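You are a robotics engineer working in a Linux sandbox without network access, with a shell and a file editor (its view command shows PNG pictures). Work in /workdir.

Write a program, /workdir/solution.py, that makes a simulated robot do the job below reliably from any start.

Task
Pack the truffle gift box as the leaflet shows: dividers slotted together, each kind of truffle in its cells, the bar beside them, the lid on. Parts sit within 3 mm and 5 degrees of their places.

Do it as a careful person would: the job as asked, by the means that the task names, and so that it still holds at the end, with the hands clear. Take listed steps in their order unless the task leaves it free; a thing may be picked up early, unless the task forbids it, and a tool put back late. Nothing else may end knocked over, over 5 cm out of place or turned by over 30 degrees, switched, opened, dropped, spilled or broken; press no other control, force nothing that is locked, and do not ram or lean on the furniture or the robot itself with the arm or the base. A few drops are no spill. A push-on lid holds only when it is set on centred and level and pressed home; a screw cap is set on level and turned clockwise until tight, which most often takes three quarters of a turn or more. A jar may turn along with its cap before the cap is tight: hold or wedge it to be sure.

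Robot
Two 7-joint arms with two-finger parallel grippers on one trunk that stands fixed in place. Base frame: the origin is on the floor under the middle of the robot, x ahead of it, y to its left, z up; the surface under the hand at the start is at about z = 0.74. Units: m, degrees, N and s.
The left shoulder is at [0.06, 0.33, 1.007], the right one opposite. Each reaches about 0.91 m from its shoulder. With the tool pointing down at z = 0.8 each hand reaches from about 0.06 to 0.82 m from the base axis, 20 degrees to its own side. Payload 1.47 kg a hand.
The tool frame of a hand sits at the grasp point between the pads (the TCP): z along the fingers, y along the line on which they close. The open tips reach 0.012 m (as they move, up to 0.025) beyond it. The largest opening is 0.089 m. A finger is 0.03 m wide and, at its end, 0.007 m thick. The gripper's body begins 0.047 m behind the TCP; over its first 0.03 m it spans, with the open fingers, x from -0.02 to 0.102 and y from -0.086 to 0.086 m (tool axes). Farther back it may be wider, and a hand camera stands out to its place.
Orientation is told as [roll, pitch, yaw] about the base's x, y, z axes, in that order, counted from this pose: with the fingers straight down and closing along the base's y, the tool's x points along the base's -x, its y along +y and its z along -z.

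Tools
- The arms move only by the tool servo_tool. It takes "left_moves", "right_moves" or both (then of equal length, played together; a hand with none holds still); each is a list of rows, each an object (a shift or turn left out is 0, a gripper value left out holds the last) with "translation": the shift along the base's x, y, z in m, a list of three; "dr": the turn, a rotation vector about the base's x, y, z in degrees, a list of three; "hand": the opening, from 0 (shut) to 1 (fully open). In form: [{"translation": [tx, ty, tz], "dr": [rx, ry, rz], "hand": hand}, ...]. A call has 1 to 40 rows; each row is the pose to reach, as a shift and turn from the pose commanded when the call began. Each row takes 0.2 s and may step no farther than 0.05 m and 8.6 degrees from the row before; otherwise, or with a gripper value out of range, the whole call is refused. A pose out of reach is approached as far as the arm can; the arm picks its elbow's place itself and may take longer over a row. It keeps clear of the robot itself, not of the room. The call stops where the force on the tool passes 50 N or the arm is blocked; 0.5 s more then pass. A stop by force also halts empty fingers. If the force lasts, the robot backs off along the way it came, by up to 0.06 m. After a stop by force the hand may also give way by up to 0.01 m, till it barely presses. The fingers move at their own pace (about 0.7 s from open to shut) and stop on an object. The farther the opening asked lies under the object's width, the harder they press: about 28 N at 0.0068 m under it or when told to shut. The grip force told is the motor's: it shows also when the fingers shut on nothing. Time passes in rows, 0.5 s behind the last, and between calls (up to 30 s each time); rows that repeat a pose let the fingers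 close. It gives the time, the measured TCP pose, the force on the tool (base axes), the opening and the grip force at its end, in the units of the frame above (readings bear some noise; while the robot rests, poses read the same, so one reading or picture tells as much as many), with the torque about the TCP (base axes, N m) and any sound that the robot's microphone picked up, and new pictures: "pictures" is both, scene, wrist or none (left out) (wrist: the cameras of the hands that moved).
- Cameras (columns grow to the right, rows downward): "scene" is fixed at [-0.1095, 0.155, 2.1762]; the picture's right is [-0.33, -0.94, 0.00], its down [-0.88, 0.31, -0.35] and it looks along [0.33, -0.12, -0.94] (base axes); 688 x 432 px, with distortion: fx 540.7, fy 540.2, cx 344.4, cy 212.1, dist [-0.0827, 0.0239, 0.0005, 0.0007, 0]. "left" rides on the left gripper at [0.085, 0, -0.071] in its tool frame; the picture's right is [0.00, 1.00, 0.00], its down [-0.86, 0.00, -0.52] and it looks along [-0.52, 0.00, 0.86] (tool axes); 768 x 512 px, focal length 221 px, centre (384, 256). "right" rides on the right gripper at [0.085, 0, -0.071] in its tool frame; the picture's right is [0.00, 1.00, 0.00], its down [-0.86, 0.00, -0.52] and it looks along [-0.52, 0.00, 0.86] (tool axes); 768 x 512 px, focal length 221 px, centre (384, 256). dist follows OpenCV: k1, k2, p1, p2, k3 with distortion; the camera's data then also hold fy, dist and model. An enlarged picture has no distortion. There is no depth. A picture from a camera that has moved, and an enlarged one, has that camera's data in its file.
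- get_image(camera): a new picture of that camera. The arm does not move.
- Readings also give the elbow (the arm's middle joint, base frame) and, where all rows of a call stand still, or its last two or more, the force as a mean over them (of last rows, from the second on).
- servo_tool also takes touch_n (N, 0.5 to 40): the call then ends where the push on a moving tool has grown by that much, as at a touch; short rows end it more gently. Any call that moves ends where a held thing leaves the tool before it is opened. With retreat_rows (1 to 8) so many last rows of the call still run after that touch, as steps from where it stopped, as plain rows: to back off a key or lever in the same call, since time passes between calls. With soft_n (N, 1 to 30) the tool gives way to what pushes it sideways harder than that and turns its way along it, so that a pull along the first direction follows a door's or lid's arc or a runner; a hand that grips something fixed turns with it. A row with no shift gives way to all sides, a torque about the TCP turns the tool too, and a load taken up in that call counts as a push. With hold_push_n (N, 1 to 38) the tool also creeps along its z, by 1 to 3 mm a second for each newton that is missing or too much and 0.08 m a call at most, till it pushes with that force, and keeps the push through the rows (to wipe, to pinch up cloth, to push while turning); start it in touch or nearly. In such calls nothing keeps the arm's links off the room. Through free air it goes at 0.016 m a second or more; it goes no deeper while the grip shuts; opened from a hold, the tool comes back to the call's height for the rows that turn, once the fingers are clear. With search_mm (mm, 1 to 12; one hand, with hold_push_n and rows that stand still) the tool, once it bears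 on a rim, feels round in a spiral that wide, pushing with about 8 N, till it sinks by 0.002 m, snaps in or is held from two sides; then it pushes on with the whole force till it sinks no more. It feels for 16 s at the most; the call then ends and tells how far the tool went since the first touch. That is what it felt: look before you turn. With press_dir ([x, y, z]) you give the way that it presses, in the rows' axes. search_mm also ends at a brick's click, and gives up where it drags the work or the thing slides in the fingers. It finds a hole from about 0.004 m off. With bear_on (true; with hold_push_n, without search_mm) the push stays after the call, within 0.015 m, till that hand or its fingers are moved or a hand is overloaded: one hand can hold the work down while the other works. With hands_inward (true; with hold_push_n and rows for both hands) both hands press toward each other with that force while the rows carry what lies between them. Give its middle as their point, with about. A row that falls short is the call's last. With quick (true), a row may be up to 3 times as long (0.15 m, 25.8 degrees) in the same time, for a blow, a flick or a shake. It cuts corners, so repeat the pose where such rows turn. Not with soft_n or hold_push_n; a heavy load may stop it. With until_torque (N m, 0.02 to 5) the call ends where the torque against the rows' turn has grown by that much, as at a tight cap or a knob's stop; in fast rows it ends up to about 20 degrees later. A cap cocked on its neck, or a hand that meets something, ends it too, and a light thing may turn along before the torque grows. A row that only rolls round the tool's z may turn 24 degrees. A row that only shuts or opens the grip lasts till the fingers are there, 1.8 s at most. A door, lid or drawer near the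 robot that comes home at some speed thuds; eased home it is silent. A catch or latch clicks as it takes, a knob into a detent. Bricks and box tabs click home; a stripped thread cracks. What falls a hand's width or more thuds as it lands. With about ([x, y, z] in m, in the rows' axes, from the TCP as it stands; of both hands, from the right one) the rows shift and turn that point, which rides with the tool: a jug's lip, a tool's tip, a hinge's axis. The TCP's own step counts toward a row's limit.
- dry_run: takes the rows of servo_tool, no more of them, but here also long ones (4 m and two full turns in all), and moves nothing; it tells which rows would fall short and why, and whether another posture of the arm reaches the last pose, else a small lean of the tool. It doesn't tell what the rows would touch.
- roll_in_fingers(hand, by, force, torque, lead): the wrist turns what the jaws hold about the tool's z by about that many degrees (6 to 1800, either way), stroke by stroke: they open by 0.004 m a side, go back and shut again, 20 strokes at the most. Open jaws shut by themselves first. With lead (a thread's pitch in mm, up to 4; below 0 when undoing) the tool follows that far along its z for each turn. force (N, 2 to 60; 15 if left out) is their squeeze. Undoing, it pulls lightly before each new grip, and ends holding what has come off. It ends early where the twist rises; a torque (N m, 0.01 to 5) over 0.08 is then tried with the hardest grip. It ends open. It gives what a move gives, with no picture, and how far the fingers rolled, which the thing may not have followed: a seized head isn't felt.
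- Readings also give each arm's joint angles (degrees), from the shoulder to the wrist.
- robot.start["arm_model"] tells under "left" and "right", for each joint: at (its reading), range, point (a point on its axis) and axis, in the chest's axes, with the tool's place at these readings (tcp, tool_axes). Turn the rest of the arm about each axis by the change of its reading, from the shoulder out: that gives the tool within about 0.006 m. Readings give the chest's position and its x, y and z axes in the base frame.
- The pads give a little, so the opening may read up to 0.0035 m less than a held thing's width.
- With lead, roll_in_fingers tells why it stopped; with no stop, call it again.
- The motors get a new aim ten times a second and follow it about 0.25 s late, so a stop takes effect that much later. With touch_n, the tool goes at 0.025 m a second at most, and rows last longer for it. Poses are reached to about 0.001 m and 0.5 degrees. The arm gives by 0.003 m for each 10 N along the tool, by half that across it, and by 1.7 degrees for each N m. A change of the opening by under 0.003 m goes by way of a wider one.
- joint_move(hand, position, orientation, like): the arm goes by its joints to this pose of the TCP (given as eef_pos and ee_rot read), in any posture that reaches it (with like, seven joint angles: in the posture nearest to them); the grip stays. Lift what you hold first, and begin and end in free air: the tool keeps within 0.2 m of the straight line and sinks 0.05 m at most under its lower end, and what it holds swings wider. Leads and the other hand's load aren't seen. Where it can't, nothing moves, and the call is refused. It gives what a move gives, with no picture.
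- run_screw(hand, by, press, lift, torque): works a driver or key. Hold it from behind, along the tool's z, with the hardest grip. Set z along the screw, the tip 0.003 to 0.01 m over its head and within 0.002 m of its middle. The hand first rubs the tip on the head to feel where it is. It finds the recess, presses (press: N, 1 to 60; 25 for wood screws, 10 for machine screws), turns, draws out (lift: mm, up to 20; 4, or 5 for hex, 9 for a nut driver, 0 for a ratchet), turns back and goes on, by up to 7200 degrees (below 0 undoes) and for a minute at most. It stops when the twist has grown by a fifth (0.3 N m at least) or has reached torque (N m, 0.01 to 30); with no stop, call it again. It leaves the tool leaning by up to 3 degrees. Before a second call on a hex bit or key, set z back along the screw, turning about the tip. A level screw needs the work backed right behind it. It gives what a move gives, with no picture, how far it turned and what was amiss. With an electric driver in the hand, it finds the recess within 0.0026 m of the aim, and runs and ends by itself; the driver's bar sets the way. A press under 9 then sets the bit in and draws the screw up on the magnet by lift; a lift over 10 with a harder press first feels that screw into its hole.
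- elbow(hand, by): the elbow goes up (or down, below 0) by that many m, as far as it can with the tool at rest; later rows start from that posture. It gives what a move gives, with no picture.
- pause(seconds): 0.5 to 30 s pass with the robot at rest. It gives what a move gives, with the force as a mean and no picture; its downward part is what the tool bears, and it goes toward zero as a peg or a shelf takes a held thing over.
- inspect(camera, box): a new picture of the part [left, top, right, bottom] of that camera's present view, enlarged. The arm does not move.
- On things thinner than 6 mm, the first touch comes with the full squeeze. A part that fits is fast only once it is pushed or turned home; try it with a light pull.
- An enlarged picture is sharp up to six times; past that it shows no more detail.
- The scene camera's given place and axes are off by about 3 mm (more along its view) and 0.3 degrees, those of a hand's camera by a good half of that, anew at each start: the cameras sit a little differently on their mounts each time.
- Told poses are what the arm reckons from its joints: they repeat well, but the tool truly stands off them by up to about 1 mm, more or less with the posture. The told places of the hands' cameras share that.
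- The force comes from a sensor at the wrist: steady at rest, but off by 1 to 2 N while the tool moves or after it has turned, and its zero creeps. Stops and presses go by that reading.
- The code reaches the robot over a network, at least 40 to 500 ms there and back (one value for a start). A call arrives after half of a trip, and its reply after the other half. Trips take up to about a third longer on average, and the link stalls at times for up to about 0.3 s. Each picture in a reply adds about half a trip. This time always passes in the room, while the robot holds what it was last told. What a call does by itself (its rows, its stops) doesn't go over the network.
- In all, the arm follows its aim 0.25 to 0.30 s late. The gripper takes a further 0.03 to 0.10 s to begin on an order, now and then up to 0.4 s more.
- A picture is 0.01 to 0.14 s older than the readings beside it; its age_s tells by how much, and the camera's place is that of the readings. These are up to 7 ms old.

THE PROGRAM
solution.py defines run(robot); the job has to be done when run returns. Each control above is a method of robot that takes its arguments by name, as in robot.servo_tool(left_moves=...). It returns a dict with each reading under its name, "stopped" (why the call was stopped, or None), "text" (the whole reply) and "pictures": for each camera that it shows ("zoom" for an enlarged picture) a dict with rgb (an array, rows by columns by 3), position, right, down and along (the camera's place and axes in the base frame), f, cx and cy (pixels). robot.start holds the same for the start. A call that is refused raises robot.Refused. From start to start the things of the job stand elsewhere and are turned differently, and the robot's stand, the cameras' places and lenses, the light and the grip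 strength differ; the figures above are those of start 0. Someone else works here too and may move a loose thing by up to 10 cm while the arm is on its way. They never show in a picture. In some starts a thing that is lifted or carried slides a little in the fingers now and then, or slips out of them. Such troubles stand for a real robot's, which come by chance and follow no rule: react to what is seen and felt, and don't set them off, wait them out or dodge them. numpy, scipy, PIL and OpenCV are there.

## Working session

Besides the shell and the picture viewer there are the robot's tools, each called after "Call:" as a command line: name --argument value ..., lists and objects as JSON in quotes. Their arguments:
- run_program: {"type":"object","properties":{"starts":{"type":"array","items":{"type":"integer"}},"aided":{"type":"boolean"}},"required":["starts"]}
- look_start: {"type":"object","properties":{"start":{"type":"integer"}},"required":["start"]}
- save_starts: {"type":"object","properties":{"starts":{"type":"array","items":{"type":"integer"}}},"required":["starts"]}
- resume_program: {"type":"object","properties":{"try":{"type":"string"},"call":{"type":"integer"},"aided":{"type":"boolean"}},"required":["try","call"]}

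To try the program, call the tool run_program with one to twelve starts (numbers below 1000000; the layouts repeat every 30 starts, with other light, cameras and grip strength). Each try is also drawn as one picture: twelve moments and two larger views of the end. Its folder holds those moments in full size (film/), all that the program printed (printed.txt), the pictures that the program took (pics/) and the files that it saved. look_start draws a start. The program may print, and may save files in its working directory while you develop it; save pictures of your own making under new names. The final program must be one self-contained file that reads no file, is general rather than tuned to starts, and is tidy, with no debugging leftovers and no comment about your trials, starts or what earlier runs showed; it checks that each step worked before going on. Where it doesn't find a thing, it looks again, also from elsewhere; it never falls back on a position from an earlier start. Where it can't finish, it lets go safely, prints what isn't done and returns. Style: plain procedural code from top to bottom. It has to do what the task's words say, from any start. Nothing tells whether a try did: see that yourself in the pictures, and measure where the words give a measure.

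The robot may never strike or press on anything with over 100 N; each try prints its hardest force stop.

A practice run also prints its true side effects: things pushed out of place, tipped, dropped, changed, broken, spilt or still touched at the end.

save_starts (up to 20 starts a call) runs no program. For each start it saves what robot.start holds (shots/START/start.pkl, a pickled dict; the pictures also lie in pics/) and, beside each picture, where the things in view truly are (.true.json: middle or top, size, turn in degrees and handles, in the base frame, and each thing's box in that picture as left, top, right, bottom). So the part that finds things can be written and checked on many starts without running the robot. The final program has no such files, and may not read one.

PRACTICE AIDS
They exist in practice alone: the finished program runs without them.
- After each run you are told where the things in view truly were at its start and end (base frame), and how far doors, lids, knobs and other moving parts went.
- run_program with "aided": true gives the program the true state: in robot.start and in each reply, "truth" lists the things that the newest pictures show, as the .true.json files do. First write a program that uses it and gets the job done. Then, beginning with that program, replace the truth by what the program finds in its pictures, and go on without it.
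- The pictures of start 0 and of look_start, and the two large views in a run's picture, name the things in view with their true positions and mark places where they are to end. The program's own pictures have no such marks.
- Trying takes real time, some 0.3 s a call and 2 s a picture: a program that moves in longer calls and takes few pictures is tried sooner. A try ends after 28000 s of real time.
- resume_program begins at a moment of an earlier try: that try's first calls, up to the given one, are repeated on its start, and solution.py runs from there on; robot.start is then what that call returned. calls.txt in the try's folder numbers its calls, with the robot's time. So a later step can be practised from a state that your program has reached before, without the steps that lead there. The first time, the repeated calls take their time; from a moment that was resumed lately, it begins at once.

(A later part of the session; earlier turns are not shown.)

Call:
run_program --starts '[1,2,3,4,5,6,7,8,9,10]' --aided true

```text
start 1: the program ran to its end; ended at 325 s after 192 calls; force stops 0; side effects: none; picture: runs/021_start1/film.png
truly, at the start (base frame, m): gift box middle [0.511, 0.088, 0.753], turned -104.0 degrees; short card divider middle [0.621, 0.432, 0.755], turned -98.0 degrees; short card divider middle [0.653, 0.427, 0.755], turned -98.0 degrees; short card divider middle [0.686, 0.422, 0.755], turned -98.0 degrees; short card divider middle [0.719, 0.418, 0.755], turned -98.0 degrees; long card divider middle [0.751, 0.412, 0.755], turned -98.0 degrees; long card divider middle [0.784, 0.408, 0.755], turned -98.0 degrees; cocoa truffle middle [0.439, -0.106, 0.762], turned 143.0 degrees; cocoa truffle middle [0.505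, -0.108, 0.762], turned 171.0 degrees; cocoa truffle middle [0.597, -0.111, 0.762], turned -72.0 degrees; coconut truffle middle [0.457, -0.212, 0.762], turned 78.0 degrees; coconut truffle middle [0.51, -0.2, 0.762], turned -89.0 degrees; coconut truffle middle [0.604, -0.217, 0.762], turned -8.0 degrees; pistachio truffle middle [0.437, -0.296, 0.762], turned 30.0 degrees; pistachio truffle middle [0.498, -0.267, 0.762], turned -148.0 degrees; pistachio truffle middle [0.61, -0.277, 0.762], turned -38.0 degrees
truly, at the end (base frame, m): gift box middle [0.513, 0.086, 0.753], turned -104.0 degrees; short card divider middle [0.53, 0.15, 0.755], turned 166.0 degrees; short card divider middle [0.518, 0.103, 0.755], turned 166.0 degrees; short card divider middle [0.506, 0.055, 0.755], turned 166.0 degrees; short card divider middle [0.494, 0.008, 0.755], turned 166.0 degrees; long card divider middle [0.54, 0.092, 0.755], turned -104.0 degrees; long card divider middle [0.493, 0.103, 0.755], turned -104.0 degrees; cocoa truffle middle [0.439, -0.106, 0.762], turned 143.0 degrees; cocoa truffle middle [0.505, -0.108, 0.762], turned 171.0 degrees; cocoa truffle middle [0.597, -0.111, 0.762], turned -72.0 degrees; coconut truffle middle [0.457, -0.212, 0.762], turned 78.0 degrees; coconut truffle middle [0.51, -0.2, 0.762], turned -89.0 degrees; coconut truffle middle [0.604, -0.217, 0.762], turned -8.0 degrees; pistachio truffle middle [0.437, -0.296, 0.762], turned 30.0 degrees; pistachio truffle middle [0.498, -0.267, 0.762], turned -148.0 degrees; pistachio truffle middle [0.61, -0.277, 0.762], turned -38.0 degrees
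Stopped: there is no way to a cell. Not done: the truffles, the bar, the lid

start 2: the program ran to its end; ended at 214 s after 119 calls; force stops 0; side effects: none; picture: runs/021_start2/film.png
truly, at the start (base frame, m): gift box middle [0.489, 0.024, 0.753], turned -84.0 degrees; short card divider middle [0.606, 0.364, 0.755], turned -86.0 degrees; short card divider middle [0.639, 0.366, 0.755], turned -86.0 degrees; short card divider middle [0.672, 0.369, 0.755], turned -86.0 degrees; short card divider middle [0.705, 0.371, 0.755], turned -86.0 degrees; long card divider middle [0.738, 0.373, 0.755], turned -86.0 degrees; long card divider middle [0.771, 0.375, 0.755], turned -86.0 degrees; cocoa truffle middle [0.376, -0.222, 0.756], turned 86.0 degrees; cocoa truffle middle [0.505, -0.189, 0.762], turned -90.0 degrees; cocoa truffle middle [0.561, -0.129, 0.756], turned -23.0 degrees; coconut truffle middle [0.441, -0.253, 0.762], turned -90.0 degrees; coconut truffle middle [0.505, -0.253, 0.762], turned -90.0 degrees; coconut truffle middle [0.569, -0.253, 0.762], turned -90.0 degrees; pistachio truffle middle [0.41, -0.329, 0.762], turned -27.0 degrees; pistachio truffle middle [0.505, -0.317, 0.762], turned -90.0 degrees; pistachio truffle middle [0.661, -0.283, 0.756], turned -59.0 degrees
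truly, at the end (base frame, m): gift box middle [0.49, 0.023, 0.753], turned -84.0 degrees; short card divider middle [0.483, 0.089, 0.755], turned -174.0 degrees; short card divider middle [0.488, 0.041, 0.755], turned -174.0 degrees; short card divider middle [0.666, 0.349, 0.758], turned -91.0 degrees; short card divider middle [0.708, 0.371, 0.755], turned -86.0 degrees; long card divider middle [0.741, 0.373, 0.755], turned -86.0 degrees; long card divider middle [0.774, 0.375, 0.755], turned -86.0 degrees; cocoa truffle middle [0.376, -0.222, 0.756], turned 86.0 degrees; cocoa truffle middle [0.505, -0.189, 0.762], turned -90.0 degrees; cocoa truffle middle [0.561, -0.129, 0.756], turned -23.0 degrees; coconut truffle middle [0.441, -0.253, 0.762], turned -90.0 degrees; coconut truffle middle [0.505, -0.253, 0.762], turned -90.0 degrees; coconut truffle middle [0.569, -0.253, 0.762], turned -90.0 degrees; pistachio truffle middle [0.41, -0.329, 0.762], turned -27.0 degrees; pistachio truffle middle [0.505, -0.317, 0.762], turned -90.0 degrees; pistachio truffle middle [0.661, -0.283, 0.756], turned -59.0 degrees
107   STOP stopped in row 9 (left hand): the held thing left the tool; 
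107 DROPPED divider (611.5 215.6 811.0 | 0.2 -0.0 -120.2)
Stopped: a divider fell. Not done: the short dividers, the long dividers, the truffles, the bar, the lid

start 3: the program ran to its end; ended at 1089 s after 802 calls; force stops 0; side effects: none; picture: runs/021_start3/film.png
truly, at the start (base frame, m): gift box middle [0.401, 0.095, 0.753], turned 3.0 degrees; short card divider middle [0.502, 0.406, 0.755], turned -89.0 degrees; short card divider middle [0.535, 0.406, 0.755], turned -89.0 degrees; short card divider middle [0.568, 0.407, 0.755], turned -89.0 degrees; short card divider middle [0.601, 0.408, 0.755], turned -89.0 degrees; long card divider middle [0.634, 0.408, 0.755], turned -89.0 degrees; long card divider middle [0.667, 0.409, 0.755], turned -89.0 degrees; cocoa truffle middle [0.34, -0.029, 0.756], turned -166.0 degrees; cocoa truffle middle [0.412, -0.104, 0.762], turned -175.0 degrees; cocoa truffle middle [0.469, -0.139, 0.762], turned -90.0 degrees; coconut truffle middle [0.348, -0.159, 0.762], turned -176.0 degrees; coconut truffle middle [0.405, -0.203, 0.762], turned -90.0 degrees; coconut truffle middle [0.469, -0.203, 0.762], turned -90.0 degrees; pistachio truffle middle [0.283, -0.312, 0.756], turned -50.0 degrees; pistachio truffle middle [0.364, -0.259, 0.762], turned 47.0 degrees; pistachio truffle middle [0.485, -0.272, 0.762], turned 100.0 degrees
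truly, at the end (base frame, m): gift box middle [0.403, 0.095, 0.753], turned 3.0 degrees; short card divider middle [0.336, 0.092, 0.755], turned -87.0 degrees; short card divider middle [0.385, 0.094, 0.755], turned -87.0 degrees; short card divider middle [0.434, 0.097, 0.755], turned -87.0 degrees; short card divider middle [0.483, 0.1, 0.755], turned -87.0 degrees; long card divider middle [0.389, 0.119, 0.755], turned 3.0 degrees; long card divider middle [0.392, 0.07, 0.755], turned 3.0 degrees; cocoa truffle middle [0.412, 0.046, 0.761], turned -148.0 degrees; cocoa truffle middle [0.361, 0.092, 0.761], turned -159.0 degrees; cocoa truffle middle [0.309, 0.139, 0.761], turned -72.0 degrees; coconut truffle middle [0.411, 0.095, 0.761], turned -142.0 degrees; coconut truffle middle [0.462, 0.048, 0.761], turned -119.0 degrees; coconut truffle middle [0.357, 0.141, 0.761], turned -132.0 degrees; pistachio truffle middle [0.315, 0.041, 0.761], turned -14.0 degrees; pistachio truffle middle [0.407, 0.143, 0.761], turned -11.0 degrees; pistachio truffle middle [0.46, 0.099, 0.761], turned 148.0 degrees
279   STOP stopped in row 13 (right hand): the held thing left the tool
279 DROPPED truffle (374.9 5.9 830.7 | -0.3 0.1 65.1)
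279 > seek_missing right truffle
391 > stand_up right truffle
449 > stand_up right truffle
582   STOP stopped in row 14 (right hand): the held thing left the tool
582 DROPPED truffle (439.1 12.0 832.0 | -0.0 -0.1 -40.5)
582 > seek_missing right truffle
659 > stand_up right truffle
761 > look_again lid left
The box is packed and closed.

start 4: the program ran to its end; ended at 386 s after 212 calls; force stops 3, the hardest at 50 N; side effects: none; picture: runs/021_start4/film.png
truly, at the start (base frame, m): gift box middle [0.431, 0.003, 0.753], turned -86.0 degrees; short card divider middle [0.544, 0.358, 0.755], turned -81.0 degrees; short card divider middle [0.577, 0.363, 0.755], turned -81.0 degrees; short card divider middle [0.61, 0.368, 0.755], turned -81.0 degrees; short card divider middle [0.642, 0.373, 0.755], turned -81.0 degrees; long card divider middle [0.675, 0.377, 0.755], turned -81.0 degrees; long card divider middle [0.708, 0.382, 0.755], turned -81.0 degrees; cocoa truffle middle [0.336, -0.194, 0.762], turned -125.0 degrees; cocoa truffle middle [0.434, -0.168, 0.762], turned 90.0 degrees; cocoa truffle middle [0.484, -0.183, 0.762], turned -92.0 degrees; coconut truffle middle [0.282, -0.278, 0.756], turned 129.0 degrees; coconut truffle middle [0.418, -0.245, 0.762], turned -92.0 degrees; coconut truffle middle [0.48, -0.235, 0.762], turned 36.0 degrees; pistachio truffle middle [0.295, -0.341, 0.756], turned -80.0 degrees; pistachio truffle middle [0.416, -0.309, 0.762], turned -92.0 degrees; pistachio truffle middle [0.484, -0.351, 0.762], turned -136.0 degrees
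truly, at the end (base frame, m): gift box middle [0.433, 0.001, 0.753], turned -86.0 degrees; short card divider middle [0.429, 0.068, 0.755], turned -176.0 degrees; short card divider middle [0.432, 0.019, 0.755], turned -176.0 degrees; short card divider middle [0.435, -0.03, 0.755], turned -176.0 degrees; short card divider middle [0.438, -0.079, 0.755], turned -176.0 degrees; long card divider middle [0.457, 0.015, 0.755], turned -86.0 degrees; long card divider middle [0.707, 0.382, 0.755], turned -81.0 degrees; cocoa truffle middle [0.336, -0.194, 0.762], turned -125.0 degrees; cocoa truffle middle [0.434, -0.168, 0.762], turned 90.0 degrees; cocoa truffle middle [0.484, -0.183, 0.762], turned -92.0 degrees; coconut truffle middle [0.282, -0.278, 0.756], turned 129.0 degrees; coconut truffle middle [0.418, -0.245, 0.762], turned -92.0 degrees; coconut truffle middle [0.48, -0.235, 0.762], turned 36.0 degrees; pistachio truffle middle [0.295, -0.341, 0.756], turned -80.0 degrees; pistachio truffle middle [0.416, -0.309, 0.762], turned -92.0 degrees; pistachio truffle middle [0.484, -0.351, 0.762], turned -136.0 degrees
141   STOP stopped in row 7 (left hand): the held thing left the tool; 
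141 DROPPED divider (675.3 375.8 773.8 | 0.1 0.2 -81.3)
169   STOP stopped in row 19 (left hand): the force on the tool passed 
180   STOP stopped in row 2 (left hand): the force on the tool passed i
205   STOP stopped in row 2 (left hand): the force on the tool passed i
Stopped: the left hand gets no hold on the rack. Not done: the long dividers, the truffles, the bar, the lid

start 5: the program ran to its end; ended at 1080 s after 695 calls; force stops 0; side effects: none; picture: runs/021_start5/film.png
truly, at the start (base frame, m): gift box middle [0.391, 0.03, 0.753], turned 77.0 degrees; short card divider middle [0.522, 0.312, 0.755], turned -77.0 degrees; short card divider middle [0.554, 0.319, 0.755], turned -77.0 degrees; short card divider middle [0.587, 0.327, 0.755], turned -77.0 degrees; short card divider middle [0.619, 0.334, 0.755], turned -77.0 degrees; long card divider middle [0.651, 0.34, 0.755], turned -77.0 degrees; long card divider middle [0.683, 0.348, 0.755], turned -77.0 degrees; cocoa truffle middle [0.321, -0.155, 0.756], turned 6.0 degrees; cocoa truffle middle [0.398, -0.207, 0.762], turned -87.0 degrees; cocoa truffle middle [0.462, -0.204, 0.762], turned -87.0 degrees; coconut truffle middle [0.284, -0.229, 0.756], turned 106.0 degrees; coconut truffle middle [0.402, -0.271, 0.762], turned -87.0 degrees; coconut truffle middle [0.496, -0.274, 0.762], turned 53.0 degrees; pistachio truffle middle [0.342, -0.339, 0.762], turned -87.0 degrees; pistachio truffle middle [0.442, -0.33, 0.762], turned -18.0 degrees; pistachio truffle middle [0.575, -0.237, 0.756], turned 19.0 degrees
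truly, at the end (base frame, m): gift box middle [0.392, 0.027, 0.753], turned 78.0 degrees; short card divider middle [0.378, -0.039, 0.755], turned 168.0 degrees; short card divider middle [0.388, 0.009, 0.755], turned 168.0 degrees; short card divider middle [0.399, 0.057, 0.755], turned 168.0 degrees; short card divider middle [0.409, 0.105, 0.755], turned 168.0 degrees; long card divider middle [0.365, 0.02, 0.755], turned 78.0 degrees; long card divider middle [0.413, 0.01, 0.755], turned 78.0 degrees; cocoa truffle middle [0.441, 0.024, 0.761], turned -15.0 degrees; cocoa truffle middle [0.325, -0.052, 0.761], turned -88.0 degrees; cocoa truffle middle [0.382, -0.014, 0.761], turned -87.0 degrees; coconut truffle middle [0.394, 0.033, 0.761], turned 124.0 degrees; coconut truffle middle [0.336, -0.003, 0.761], turned -86.0 degrees; coconut truffle middle [0.451, 0.071, 0.761], turned 79.0 degrees; pistachio truffle middle [0.404, 0.081, 0.761], turned 2.0 degrees; pistachio truffle middle [0.345, 0.044, 0.761], turned -15.0 degrees; pistachio truffle middle [0.421, -0.072, 0.761], turned 23.0 degrees
260 > stand_up right truffle
366   STOP stopped in row 9 (right hand): the held thing left the tool;
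366 DROPPED truffle (469.6 -80.5 831.6 | 0.4 0.2 2.0)
366 > seek_missing right truffle
421 > stand_up right truffle
Stopped: the right hand gets no hold on the bar. Not done: the bar, the lid

start 6: the program ran to its end; ended at 1006 s after 715 calls; force stops 0; side effects: none; picture: runs/021_start6/film.png
truly, at the start (base frame, m): gift box middle [0.484, -0.005, 0.753], turned -91.0 degrees; short card divider middle [0.563, 0.398, 0.755], turned -97.0 degrees; short card divider middle [0.595, 0.394, 0.755], turned -97.0 degrees; short card divider middle [0.628, 0.39, 0.755], turned -97.0 degrees; short card divider middle [0.661, 0.386, 0.755], turned -97.0 degrees; long card divider middle [0.694, 0.381, 0.755], turned -97.0 degrees; long card divider middle [0.726, 0.377, 0.755], turned -97.0 degrees; cocoa truffle middle [0.391, -0.189, 0.762], turned -90.0 degrees; cocoa truffle middle [0.469, -0.167, 0.762], turned 168.0 degrees; cocoa truffle middle [0.519, -0.189, 0.762], turned -90.0 degrees; coconut truffle middle [0.34, -0.232, 0.756], turned -75.0 degrees; coconut truffle middle [0.444, -0.229, 0.762], turned -156.0 degrees; coconut truffle middle [0.567, -0.262, 0.759], turned 128.0 degrees; pistachio truffle middle [0.326, -0.364, 0.756], turned 73.0 degrees; pistachio truffle middle [0.444, -0.298, 0.762], turned -46.0 degrees; pistachio truffle middle [0.581, -0.327, 0.756], turned -133.0 degrees
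truly, at the end (base frame, m): gift box middle [0.484, -0.014, 0.753], turned -91.0 degrees; short card divider middle [0.485, 0.052, 0.755], turned 179.0 degrees; short card divider middle [0.484, 0.003, 0.755], turned 179.0 degrees; short card divider middle [0.483, -0.046, 0.755], turned 179.0 degrees; short card divider middle [0.482, -0.095, 0.755], turned 179.0 degrees; long card divider middle [0.508, -0.003, 0.755], turned -91.0 degrees; long card divider middle [0.46, -0.002, 0.755], turned -91.0 degrees; cocoa truffle middle [0.533, 0.078, 0.761], turned -76.0 degrees; cocoa truffle middle [0.434, -0.02, 0.761], turned -162.0 degrees; cocoa truffle middle [0.484, 0.028, 0.761], turned -76.0 degrees; coconut truffle middle [0.534, 0.026, 0.761], turned -47.0 degrees; coconut truffle middle [0.435, -0.07, 0.761], turned -123.0 degrees; coconut truffle middle [0.485, -0.021, 0.761], turned -137.0 degrees; pistachio truffle middle [0.483, -0.07, 0.761], turned 114.0 degrees; pistachio truffle middle [0.533, -0.022, 0.761], turned -17.0 degrees; pistachio truffle middle [0.436, 0.078, 0.761], turned -106.0 degrees
271 > seek_missing right truffle
347   STOP stopped in row 9 (right hand): the held thing left the tool;
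347 DROPPED truffle (497.2 -68.2 831.3 | -0.3 0.2 9.1)
347 > seek_missing right truffle
550 > stand_up right truffle
711 DROPPED bar (680.2 -275.8 769.8 | 0.1 -0.7 109.9)
Stopped: dropped. Not done: the bar, the lid
713   STOP stopped in row 1 (right hand): the held thing left the tool;

start 7: the program ran to its end; ended at 105 s after 61 calls; force stops 0; side effects: none; picture: runs/021_start7/film.png
truly, at the start (base frame, m): gift box middle [0.525, 0.092, 0.753], turned -95.0 degrees; short card divider middle [0.68, 0.399, 0.755], turned -94.0 degrees; short card divider middle [0.713, 0.397, 0.755], turned -94.0 degrees; short card divider middle [0.746, 0.395, 0.755], turned -94.0 degrees; short card divider middle [0.779, 0.393, 0.755], turned -94.0 degrees; long card divider middle [0.812, 0.39, 0.755], turned -94.0 degrees; long card divider middle [0.845, 0.388, 0.755], turned -94.0 degrees; cocoa truffle middle [0.424, -0.165, 0.756], turned -83.0 degrees; cocoa truffle middle [0.538, -0.125, 0.762], turned 89.0 degrees; cocoa truffle middle [0.619, -0.139, 0.762], turned -90.0 degrees; coconut truffle middle [0.506, -0.19, 0.762], turned 103.0 degrees; coconut truffle middle [0.555, -0.203, 0.762], turned -90.0 degrees; coconut truffle middle [0.653, -0.2, 0.762], turned 139.0 degrees; pistachio truffle middle [0.464, -0.275, 0.762], turned -130.0 degrees; pistachio truffle middle [0.551, -0.276, 0.762], turned -160.0 degrees; pistachio truffle middle [0.711, -0.301, 0.756], turned 97.0 degrees
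truly, at the end (base frame, m): gift box middle [0.525, 0.092, 0.753], turned -95.0 degrees; short card divider middle [0.68, 0.399, 0.755], turned -94.0 degrees; short card divider middle [0.713, 0.397, 0.755], turned -94.0 degrees; short card divider middle [0.746, 0.395, 0.755], turned -94.0 degrees; short card divider middle [0.779, 0.393, 0.755], turned -94.0 degrees; long card divider middle [0.812, 0.39, 0.755], turned -94.0 degrees; long card divider middle [0.845, 0.388, 0.755], turned -94.0 degrees; cocoa truffle middle [0.538, -0.125, 0.762], turned 89.0 degrees; cocoa truffle middle [0.619, -0.139, 0.762], turned -90.0 degrees; coconut truffle middle [0.506, -0.19, 0.762], turned 103.0 degrees; coconut truffle middle [0.555, -0.203, 0.762], turned -90.0 degrees; coconut truffle middle [0.653, -0.2, 0.762], turned 139.0 degrees; pistachio truffle middle [0.464, -0.275, 0.762], turned -130.0 degrees; pistachio truffle middle [0.551, -0.276, 0.762], turned -160.0 degrees; pistachio truffle middle [0.711, -0.301, 0.756], turned 97.0 degrees; raspberry truffle middle [0.501, -0.377, 0.76], turned 12.0 degrees
27 > look_again box right
39 > look_again box right
51 > look_again box right
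Stopped: the right camera cannot be calibrated on the box. Not done: finding the parts, the short dividers, the long dividers, the truffles, the bar, the lid

start 8: the program ran to its end; ended at 99 s after 61 calls; force stops 0; side effects: none; picture: runs/021_start8/film.png
truly, at the start (base frame, m): gift box middle [0.46, 0.193, 0.753], turned -81.0 degrees; short card divider middle [0.587, 0.564, 0.755], turned -101.0 degrees; short card divider middle [0.619, 0.557, 0.755], turned -101.0 degrees; short card divider middle [0.652, 0.551, 0.755], turned -101.0 degrees; short card divider middle [0.684, 0.544, 0.755], turned -101.0 degrees; long card divider middle [0.716, 0.537, 0.755], turned -101.0 degrees; long card divider middle [0.749, 0.531, 0.755], turned -101.0 degrees; cocoa truffle middle [0.363, 0.004, 0.762], turned -122.0 degrees; cocoa truffle middle [0.431, -0.03, 0.762], turned -88.0 degrees; cocoa truffle middle [0.521, -0.006, 0.762], turned -102.0 degrees; coconut truffle middle [0.344, -0.073, 0.762], turned -169.0 degrees; coconut truffle middle [0.434, -0.094, 0.762], turned -88.0 degrees; coconut truffle middle [0.557, -0.09, 0.756], turned 92.0 degrees; pistachio truffle middle [0.343, -0.132, 0.762], turned -10.0 degrees; pistachio truffle middle [0.389, -0.154, 0.762], turned 1.0 degrees; pistachio truffle middle [0.5, -0.155, 0.762], turned -88.0 degrees
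truly, at the end (base frame, m): gift box middle [0.46, 0.193, 0.753], turned -81.0 degrees; short card divider middle [0.587, 0.564, 0.755], turned -101.0 degrees; short card divider middle [0.619, 0.557, 0.755], turned -101.0 degrees; short card divider middle [0.652, 0.551, 0.755], turned -101.0 degrees; short card divider middle [0.684, 0.544, 0.755], turned -101.0 degrees; long card divider middle [0.716, 0.537, 0.755], turned -101.0 degrees; long card divider middle [0.749, 0.531, 0.755], turned -101.0 degrees; cocoa truffle middle [0.363, 0.004, 0.762], turned -122.0 degrees; cocoa truffle middle [0.431, -0.03, 0.762], turned -88.0 degrees; cocoa truffle middle [0.521, -0.006, 0.762], turned -102.0 degrees; coconut truffle middle [0.344, -0.073, 0.762], turned -169.0 degrees; coconut truffle middle [0.434, -0.094, 0.762], turned -88.0 degrees; coconut truffle middle [0.557, -0.09, 0.756], turned 92.0 degrees; pistachio truffle middle [0.343, -0.132, 0.762], turned -10.0 degrees; pistachio truffle middle [0.389, -0.154, 0.762], turned 1.0 degrees; pistachio truffle middle [0.5, -0.155, 0.762], turned -88.0 degrees
27 > look_again box right
39 > look_again box right
51 > look_again box right
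Stopped: the right camera cannot be calibrated on the box. Not done: finding the parts, the short dividers, the long dividers, the truffles, the bar, the lid

start 9: the program ran to its end; ended at 1119 s after 819 calls; force stops 0; side effects: none; picture: runs/021_start9/film.png
truly, at the start (base frame, m): gift box middle [0.517, 0.026, 0.753], turned -95.0 degrees; short card divider middle [0.598, 0.389, 0.755], turned -95.0 degrees; short card divider middle [0.631, 0.386, 0.755], turned -95.0 degrees; short card divider middle [0.664, 0.383, 0.755], turned -95.0 degrees; short card divider middle [0.697, 0.381, 0.755], turned -95.0 degrees; long card divider middle [0.729, 0.377, 0.755], turned -95.0 degrees; long card divider middle [0.762, 0.374, 0.755], turned -95.0 degrees; cocoa truffle middle [0.407, -0.142, 0.759], turned 32.0 degrees; cocoa truffle middle [0.544, -0.173, 0.762], turned -121.0 degrees; cocoa truffle middle [0.61, -0.171, 0.762], turned 53.0 degrees; coconut truffle middle [0.452, -0.242, 0.762], turned -93.0 degrees; coconut truffle middle [0.51, -0.256, 0.762], turned -176.0 degrees; coconut truffle middle [0.595, -0.248, 0.762], turned 70.0 degrees; pistachio truffle middle [0.431, -0.304, 0.762], turned -20.0 degrees; pistachio truffle middle [0.512, -0.309, 0.762], turned -93.0 degrees; pistachio truffle middle [0.576, -0.313, 0.762], turned -93.0 degrees
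truly, at the end (base frame, m): gift box middle [0.518, 0.025, 0.753], turned -95.0 degrees; short card divider middle [0.525, 0.091, 0.755], turned 175.0 degrees; short card divider middle [0.52, 0.042, 0.755], turned 175.0 degrees; short card divider middle [0.515, -0.006, 0.755], turned 175.0 degrees; short card divider middle [0.51, -0.055, 0.755], turned 175.0 degrees; long card divider middle [0.544, 0.034, 0.755], turned -96.0 degrees; long card divider middle [0.495, 0.039, 0.755], turned -96.0 degrees; cocoa truffle middle [0.468, 0.022, 0.761], turned 69.0 degrees; cocoa truffle middle [0.574, 0.11, 0.761], turned -110.0 degrees; cocoa truffle middle [0.521, 0.066, 0.761], turned 70.0 degrees; coconut truffle middle [0.464, -0.028, 0.761], turned -64.0 degrees; coconut truffle middle [0.571, 0.062, 0.761], turned -150.0 degrees; coconut truffle middle [0.517, 0.017, 0.761], turned 127.0 degrees; pistachio truffle middle [0.512, -0.031, 0.761], turned -8.0 degrees; pistachio truffle middle [0.566, 0.012, 0.761], turned -51.0 degrees; pistachio truffle middle [0.478, 0.12, 0.761], turned -80.0 degrees
267   STOP stopped in row 3 (right hand): the held thing left the tool;
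267 DROPPED truffle (472.9 19.5 771.4 | -0.0 -0.1 0.0)
267 > seek_missing right truffle
290   STOP stopped in row 3 (right hand): the held thing left the tool;
290 DROPPED truffle (472.6 20.5 768.7 | 0.0 0.0 -0.0)
290 > seek_missing right truffle
395   STOP stopped in row 8 (right hand): the held thing left the tool;
395 DROPPED truffle (457.9 -119.9 832.8 | -0.1 0.2 14.5)
395 > seek_missing right truffle
473   STOP stopped in row 8 (right hand): the held thing left the tool;
473 DROPPED truffle (544.6 -174.8 830.9 | 0.1 0.3 19.7)
473 > seek_missing right truffle
501   STOP stopped in row 10 (right hand): the held thing left the tool
501 DROPPED truffle (484.9 -122.3 830.6 | 0.1 0.3 6.5)
501 > seek_missing right truffle
529   STOP stopped in row 8 (right hand): the held thing left the tool;
529 DROPPED truffle (549.0 -193.8 831.7 | 0.1 -0.0 -1.3)
529 > seek_missing right truffle
635 DROPPED truffle (462.9 -431.7 780.4 | 0.0 0.0 -0.0)
635 > seek_missing right truffle
637   STOP stopped in row 1 (right hand): the held thing left the tool;
790 > look_again box right
Stopped: the box is nowhere to be seen. Not done: the lid

start 10: the program ran to its end; ended at 1003 s after 665 calls; force stops 0; side effects: none; picture: runs/021_start10/film.png
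truly, at the start (base frame, m): gift box middle [0.402, 0.019, 0.753], turned -109.0 degrees; short card divider middle [0.494, 0.372, 0.755], turned -92.0 degrees; short card divider middle [0.527, 0.371, 0.755], turned -92.0 degrees; short card divider middle [0.56, 0.37, 0.755], turned -92.0 degrees; short card divider middle [0.593, 0.369, 0.755], turned -92.0 degrees; long card divider middle [0.625, 0.367, 0.755], turned -92.0 degrees; long card divider middle [0.658, 0.365, 0.755], turned -92.0 degrees; cocoa truffle middle [0.282, -0.172, 0.756], turned -122.0 degrees; cocoa truffle middle [0.4, -0.179, 0.762], turned -142.0 degrees; cocoa truffle middle [0.472, -0.211, 0.762], turned -90.0 degrees; coconut truffle middle [0.344, -0.275, 0.762], turned -90.0 degrees; coconut truffle middle [0.408, -0.275, 0.762], turned -90.0 degrees; coconut truffle middle [0.472, -0.275, 0.762], turned -90.0 degrees; pistachio truffle middle [0.282, -0.274, 0.756], turned -177.0 degrees; pistachio truffle middle [0.422, -0.353, 0.762], turned -72.0 degrees; pistachio truffle middle [0.55, -0.348, 0.756], turned -169.0 degrees
truly, at the end (base frame, m): gift box middle [0.403, 0.018, 0.753], turned -109.0 degrees; short card divider middle [0.424, 0.081, 0.755], turned 162.0 degrees; short card divider middle [0.409, 0.035, 0.755], turned 162.0 degrees; short card divider middle [0.393, -0.012, 0.755], turned 161.0 degrees; short card divider middle [0.377, -0.058, 0.755], turned 161.0 degrees; long card divider middle [0.43, 0.022, 0.755], turned -108.0 degrees; long card divider middle [0.384, 0.038, 0.755], turned -108.0 degrees; cocoa truffle middle [0.354, 0.027, 0.761], turned -111.0 degrees; cocoa truffle middle [0.416, 0.057, 0.761], turned -147.0 degrees; cocoa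 truffle middle [0.478, 0.089, 0.761], turned -93.0 degrees; coconut truffle middle [0.401, 0.012, 0.761], turned -79.0 degrees; coconut truffle middle [0.463, 0.041, 0.761], turned -79.0 degrees; coconut truffle middle [0.339, -0.019, 0.761], turned -79.0 degrees; pistachio truffle middle [0.385, -0.034, 0.761], turned -164.0 degrees; pistachio truffle middle [0.447, -0.004, 0.761], turned -45.0 degrees; pistachio truffle middle [0.387, 0.119, 0.761], turned -29.0 degrees
427 > stand_up right truffle
446 > stand_up right truffle
517   STOP stopped in row 3 (right hand): the held thing left the tool;
517 DROPPED truffle (437.3 -49.7 771.5 | -0.0 0.0 0.0)
517 > seek_missing right truffle
540   STOP stopped in row 3 (right hand): the held thing left the tool;
540 DROPPED truffle (436.9 -50.6 768.2 | -0.0 -0.1 -0.0)
540 > seek_missing right truffle
563   STOP stopped in row 3 (right hand): the held thing left the tool;
563 DROPPED truffle (436.3 -51.5 769.1 | -0.1 -0.1 -0.0)
563 > seek_missing right truffle
586   STOP stopped in row 4 (right hand): the held thing left the tool;
586 DROPPED truffle (436.4 -51.5 772.4 | 0.0 -0.2 0.0)
586 > seek_missing right truffle
609   STOP stopped in row 3 (right hand): the held thing left the tool;
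609 DROPPED truffle (436.1 -52.4 767.4 | 0.0 0.1 -0.0)
609 > seek_missing right truffle
632   STOP stopped in row 3 (right hand): the held thing left the tool;
632 DROPPED truffle (435.3 -53.0 768.8 | 0.0 0.0 0.0)
632 > seek_missing right truffle
655   STOP stopped in row 4 (right hand): the held thing left the tool;
655 DROPPED truffle (435.5 -53.6 771.2 | -0.0 0.0 -0.0)
655 > seek_missing right truffle
Stopped: a cell cannot be filled with its raspberry truffle. Not done: the truffles, the bar, the lid
```

```bash
cd /workdir && ls && wc -l parts/*.py && cat build.sh && cat parts/10_base.py parts/15_parts.py parts/20_motion.py
```

```text
__pycache__
build.sh
drv
parts
pics
runs
shots
solution.py
start0
tools
view
   79 parts/10_base.py
  114 parts/15_parts.py
  132 parts/20_motion.py
   85 parts/25_routes.py
  142 parts/30_vision.py
  103 parts/32_edges.py
   89 parts/34_truffles.py
  104 parts/40_looking.py
  138 parts/45_handling.py
   53 parts/50_job.py
   82 parts/52_dividers.py
  229 parts/54_truffles.py
   57 parts/56_bar_lid.py
   36 parts/60_run.py
 1443 total
#!/bin/bash
# usage: build.sh [driver ...]
cd /workdir; cat parts/*.py > solution.py
for d in "$@"; do cat drv/$d.py >> solution.py; done
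python3 -m py_compile solution.py && wc -l solution.py
import itertools
from types import SimpleNamespace

import cv2
import numpy as np
from scipy.spatial.transform import Rotation

inv = np.linalg.inv
norm = np.linalg.norm
state = SimpleNamespace()


class Stuck(Exception):
    """The job cannot go on."""


class Dropped(Exception):
    """A held thing has left the fingers."""


# ---------------------------------------------------------------- poses

DOWN = np.diag([-1.0, 1.0, -1.0])
UP = np.array([0.0, 0.0, 1.0])


def pose(axes=np.eye(3), place=(0, 0, 0)):
    result = np.eye(4)
    result[:3, :3] = axes
    result[:3, 3] = place
    return result


def shift(x=0.0, y=0.0, z=0.0):
    return pose(place=(x, y, z))


def turn(axis, degrees):
    return pose(Rotation.from_euler(axis, degrees, degrees=True).as_matrix())


def twist(step):
    return pose(Rotation.from_rotvec(step[3:]).as_matrix(), step[:3])


def apply(frame, points):
    return np.asarray(points) @ frame[:3, :3].T + frame[:3, 3]


def unit(vector):
    return vector / (norm(vector, axis=-1, keepdims=True) + 1e-12)


def wrap(degrees, period=360):
    return (degrees + period / 2) % period - period / 2


def heading(vector):
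    return np.degrees(np.arctan2(vector[1], vector[0]))


def tilt_of(axis):
    return np.degrees(np.arccos(np.clip(axis[..., 2], -1, 1)))


def lean_to(axis):
    """The shortest turn that takes the vertical to this axis, as a rotation vector."""
    return unit(np.cross(UP, axis)) * np.radians(tilt_of(axis))[..., None]


def difference(a, b):
    """Distance in metres and angle in degrees between two poses."""
    angle = Rotation.from_matrix(a[:3, :3].T @ b[:3, :3]).magnitude()
    return norm(a[:3, 3] - b[:3, 3]), np.degrees(angle)


def tool_at(place, yaw, pitch=0.0):
    """A tool pose with the fingers down; a positive pitch raises the camera's side."""
    return shift(*place) @ turn('z', yaw) @ turn('y', pitch) @ pose(DOWN)


# ---------------------------------------------------------------- the parts

TABLE = 0.74
NEUTRAL, PURPLE, GOLD, ORANGE, CUP, COCOA, COCONUT, PISTACHIO, RASPBERRY, HIDDEN = range(10)
KINDS = {COCOA: 'cocoa', COCONUT: 'coconut', PISTACHIO: 'pistachio', RASPBERRY: 'raspberry'}

# Each colour as log(red/green), log(blue/green) and log brightness against white, then their spreads.
COLOURS = np.array([[0.00, 0.00, -0.30, 0.030, 0.030, 0.70],
                    [0.37, 0.28, -0.90, 0.090, 0.070, 0.50],
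                    [0.19, -0.40, -0.70, 0.070, 0.090, 0.50],
                    [0.55, -0.66, -0.55, 0.090, 0.170, 0.50],
                    [0.19, -0.07, -1.50, 0.065, 0.050, 0.35],
                    [0.33, -0.16, -1.10, 0.040, 0.045, 0.35],
                    [0.03, -0.05, -0.05, 0.020, 0.022, 0.30],
                    [-0.14, -0.60, -0.70, 0.060, 0.130, 0.45],
                    [0.68, 0.22, -0.65, 0.090, 0.070, 0.45]], np.float32)

# The box's frame lies on the table under its middle, with x toward the orange strip.
FLOOR = 0.005
WALL_TOP = 0.027
DIVIDER_HEIGHT = 0.020
SHORT_PLACES = [-0.0665, -0.0175, 0.0315, 0.0805]
LONG_PLACES = [0.0245, -0.0245]
LONG_MIDDLE = -0.0125
BAR_PLACE = 0.1025
COLUMNS = [-0.091, -0.042, 0.007, 0.056]
ROWS = [0.049, 0.0, -0.049]
PATTERN = [[COCOA, COCONUT, PISTACHIO, RASPBERRY],
           [RASPBERRY, COCOA, COCONUT, PISTACHIO],
           [PISTACHIO, RASPBERRY, COCOA, COCONUT]]

# A truffle's frame lies in the middle of its ball, with z from the cup to the top.
BALL = 0.016
CUP_RIM = (0.0167, -0.0035)
CUP_FOOT = (0.013, -0.017)


def block(x, y, z, colour):
    """A cuboid; x and y are ranges in millimetres, or half widths about zero."""
    ranges = [r if isinstance(r, tuple) else (-r, r) for r in (x, y, z)]
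    return [end / 1000 for r in ranges for end in sorted(r)] + [colour]


def ring(inner, outer, z, colour, corners=True):
    """Four cuboids round a rectangle."""
    span = outer if corners else inner
    return ([block(span[0], (s * inner[1], s * outer[1]), z, colour) for s in (-1, 1)]
            + [block((s * inner[0], s * outer[0]), span[1], z, colour) for s in (-1, 1)])


BOX = ([block(122.75, 80.9, (0.5, 5), PURPLE), block((93, 112), 60, (4, 5.2), ORANGE)]
       + ring((114, 72), (117, 75), (5, 25.4), GOLD, corners=False)
       + ring((114, 72), (115.2, 73.2), (25.4, 27), GOLD, corners=False)
       + [block((1000 * x - 7, 1000 * x + 7), (66 * s, 72 * s), (5, 24), HIDDEN)
          for x in SHORT_PLACES for s in (-1, 1)])
LID = (ring((118.2, 76.25), (121.2, 79.25), (0, 37), PURPLE)
       + ring((105.9, 65.9), (121.2, 79.25), (37, 38.5), PURPLE)
       + [block(6, 79.6, (38.3, 38.8), GOLD), block(18, 18, (38.5, 57), HIDDEN)]
       + [block(7, (79 * s, 80 * s), (0, 38), HIDDEN) for s in (-1, 1)])
SHORT = [block(71, 1.5, (0, 20), GOLD)]
LONG = [block(100.5, 1.5, (0, 20), GOLD)]
BAR = [block(60, 9.5, (0, 27), ORANGE)]
RACK_PLATE = [block(60, 95, (0, 5), GOLD)]
RACK_PITCH = 0.033
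LEAFLET = [block((0, 150), 212, (0, 303), HIDDEN)]
LEAFLET_LEAN = 30
WALL = [block((215, 400), 1500, (0, 1000), HIDDEN)]
TRUFFLE = [block(16.5, 16.5, (-17, 15), HIDDEN)]


def thing(name, frame, blocks, **more):
    return SimpleNamespace(identity=object(), name=name, frame=frame, blocks=list(blocks), **more)


def corners_of(blocks):
    return np.array([corner for b in blocks for corner in itertools.product(b[0:2], b[2:4], b[4:6])])


def moved_blocks(frame, blocks):
    """The cuboids of a part that sits squarely at this frame in another."""
    result = []
    for b in blocks:
        corners = apply(frame, corners_of([b]))
        middle, half = corners.mean(0), np.round(abs(frame[:3, :3])) @ np.subtract(b[1:6:2], b[0:6:2]) / 2
        result.append(list(np.column_stack([middle - half, middle + half]).ravel()) + [b[6]])
    return result


def rack_slot(index):
    return shift(0, (index - 2.5) * RACK_PITCH, FLOOR)


def rack_blocks(indices):
    return RACK_PLATE + [b for i in indices for b in moved_blocks(rack_slot(i), SHORT if i < 4 else LONG)]


def tip_depth(opening):
    """How far the finger tips reach beyond the tool's point."""
    return 0.0249 - 2.5 * (opening - 0.017) ** 2


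def gripper_blocks(opening):
    tip, half = 1000 * tip_depth(opening), 500 * opening
    blocks = [block((-24, 30), 52, (-100, -47), HIDDEN), block(45, 50, (-280, -100), HIDDEN),
              block((-56, -30), 18, (-121, -79), HIDDEN), block((71, 108), 17, (-98, -62), HIDDEN),
              block((30, 80), 8, (-125, -85), HIDDEN)]
    for s in (-1, 1):
        blocks += [block(16, (s * half, s * (half + 6.6)), (tip - 9, tip), HIDDEN),
                   block(16, (s * half, s * (half + 13.5)), (tip - 42, tip - 9), HIDDEN),
                   block(14, (s * half, s * (half + 28)), (-47, tip - 42), HIDDEN),
                   block(8, (s * half, s * (53 + 0.76 * half)), (-62, tip - 58), HIDDEN)]
    return blocks


# ---------------------------------------------------------------- moving the arms

HANDS = ('left', 'right')
OTHER = {'left': 'right', 'right': 'left'}
SHOULDER = {'left': np.array([0.06, 0.33, 1.007]), 'right': np.array([0.06, -0.33, 1.007])}
FULL_OPENING = 0.0888


def reading(hand, name):
    return np.array(state.reply[f'{hand}_{name}'])


def width(hand):
    return float(reading(hand, 'width'))


def tool(hand):
    axes = Rotation.from_euler('xyz', reading(hand, 'ee_rot'), degrees=True).as_matrix()
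    return pose(axes @ DOWN, reading(hand, 'eef_pos'))


def gripper(hand):
    return thing('hand', tool(hand), gripper_blocks(width(hand)))


def bearing(hand, place):
    return heading(place - SHOULDER[hand])


def yaw_and_lean(frame):
    lean = lean_to(-frame[:3, 2])
    upright = Rotation.from_rotvec(-lean).as_matrix() @ frame[:3, :3] @ DOWN
    return heading(upright[:, 0]), lean


def wrist_angle(hand, frame):
    """The tool's yaw counted from one stop of the last joint; the other stop is near 360."""
    return (yaw_and_lean(frame)[0] - bearing(hand, frame[:3, 3])) % 360


def within_reach(hand, frame):
    along = frame[:3, 2]
    arm = frame[:3, 3] - 0.247 * along - SHOULDER[hand]
    stretch = np.hypot(arm @ along, norm(np.cross(arm, along)) - 0.076)
    return 0.12 < stretch < 0.64 and frame[0, 3] > 0.22 and 25 < wrist_angle(hand, frame) < 335


def effort(hand, start, goal):
    """How much turning, in degrees, the way between two tool poses takes."""
    leaning = np.degrees(norm(yaw_and_lean(goal)[1] - yaw_and_lean(start)[1]))
    return abs(wrist_angle(hand, goal) - wrist_angle(hand, start)) + leaning


def path(hand, start, goal, step):
    """Poses along the straight line, turning the way that keeps the last joint off its stops."""
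    lean0, lean1 = yaw_and_lean(start)[1], yaw_and_lean(goal)[1]
    wrist0, wrist1 = wrist_angle(hand, start), wrist_angle(hand, goal)
    swing = wrap(bearing(hand, goal[:3, 3]) - bearing(hand, start[:3, 3]))
    turning = np.hypot(wrist1 - wrist0 + swing, np.degrees(norm(lean1 - lean0)))
    count = int(max(norm(goal[:3, 3] - start[:3, 3]) / step, turning / 7.5)) + 1
    poses = []
    for part in np.arange(1, count + 1) / count:
        axes = Rotation.from_rotvec(lean0 + part * (lean1 - lean0)).as_matrix()
        yaw = yaw_and_lean(start)[0] + part * (wrist1 - wrist0 + swing)
        poses.append(pose(axes, start[:3, 3] + part * (goal[:3, 3] - start[:3, 3])) @ tool_at((0, 0, 0), yaw))
    return poses


def rows_for(hand, poses):
    start, rows, last = state.aim[hand], [], np.zeros(3)
    for p in poses:
        turned = Rotation.from_matrix(p[:3, :3] @ start[:3, :3].T).as_rotvec(degrees=True)
        last = min(turned, turned - 360 * unit(turned), key=lambda option: norm(option - last))
        rows.append({'translation': (p[:3, 3] - start[:3, 3]).tolist(), 'dr': last.tolist()})
    return rows


def servo(hand, poses, opening=None, **options):
    """Plays the poses and keeps track of the commanded one; True if the last was reached."""
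    rows, start, aim = rows_for(hand, poses), state.aim[hand][:3, 3], poses[-1].copy()
    if opening is not None:
        for row in rows:
            row['hand'] = float(np.clip(opening / FULL_OPENING, 0, 1))
    state.reply = state.robot.servo_tool(**{hand + '_moves': rows}, **options)
    now = tool(hand)
    if state.reply['stopped']:
        line = unit(aim[:3, 3] - start)
        aim[:3, 3] = start + line * (line @ (now[:3, 3] - start))
    elif norm(aim[:3, 3] - start) > 0.1:
        aim[:3, 3] += 0.25 * (now[:3, 3] - aim[:3, 3])
    distance, angle = difference(now, aim)
    on_course = distance < 0.004 and angle < 2.5
    state.aim[hand] = aim if on_course else now
    held = state.held[hand]
    if held:
        held.frame = now @ held.grip
        if reading(hand, 'grip_force') < 1.5 or width(hand) < 0.001:
            state.held[hand] = None
            raise Dropped(held)
    return on_course and not state.reply['stopped']


def play(hand, poses, opening=None, **options):
    poses = poses + poses[-1:]
    return all(servo(hand, poses[first:first + 36], opening, **options) for first in range(0, len(poses), 36))


def move(hand, goal, step=0.015, **options):
    return play(hand, path(hand, state.aim[hand], goal, step), **options)


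def set_fingers(hand, opening):
    servo(hand, [state.aim[hand]] * 2, opening)
    return width(hand)


def can_follow(hand, poses):
    rows = rows_for(hand, poses)[::-1][::1 + len(poses) // 30][::-1]
    return 'every row is in reach' in state.robot.dry_run(**{hand + '_moves': rows})['text']


def take_posture(hand, goal):
    """Goes to a pose in free air with the elbow up, in the plane of the arm."""
    joint = wrist_angle(hand, goal) - 180
    swing = bearing(hand, goal[:3, 3])
    like = [-swing, -15, 0, 110, 0, 80, joint] if hand == 'left' else [swing, -15, 0, 110, 0, 80, -joint]
    angles = Rotation.from_matrix(goal[:3, :3] @ DOWN).as_euler('xyz', degrees=True)
    state.reply = state.robot.joint_move(hand=hand, position=goal[:3, 3].tolist(),
                                         orientation=angles.tolist(), like=[float(j) for j in like])
    state.aim[hand] = tool(hand)
```

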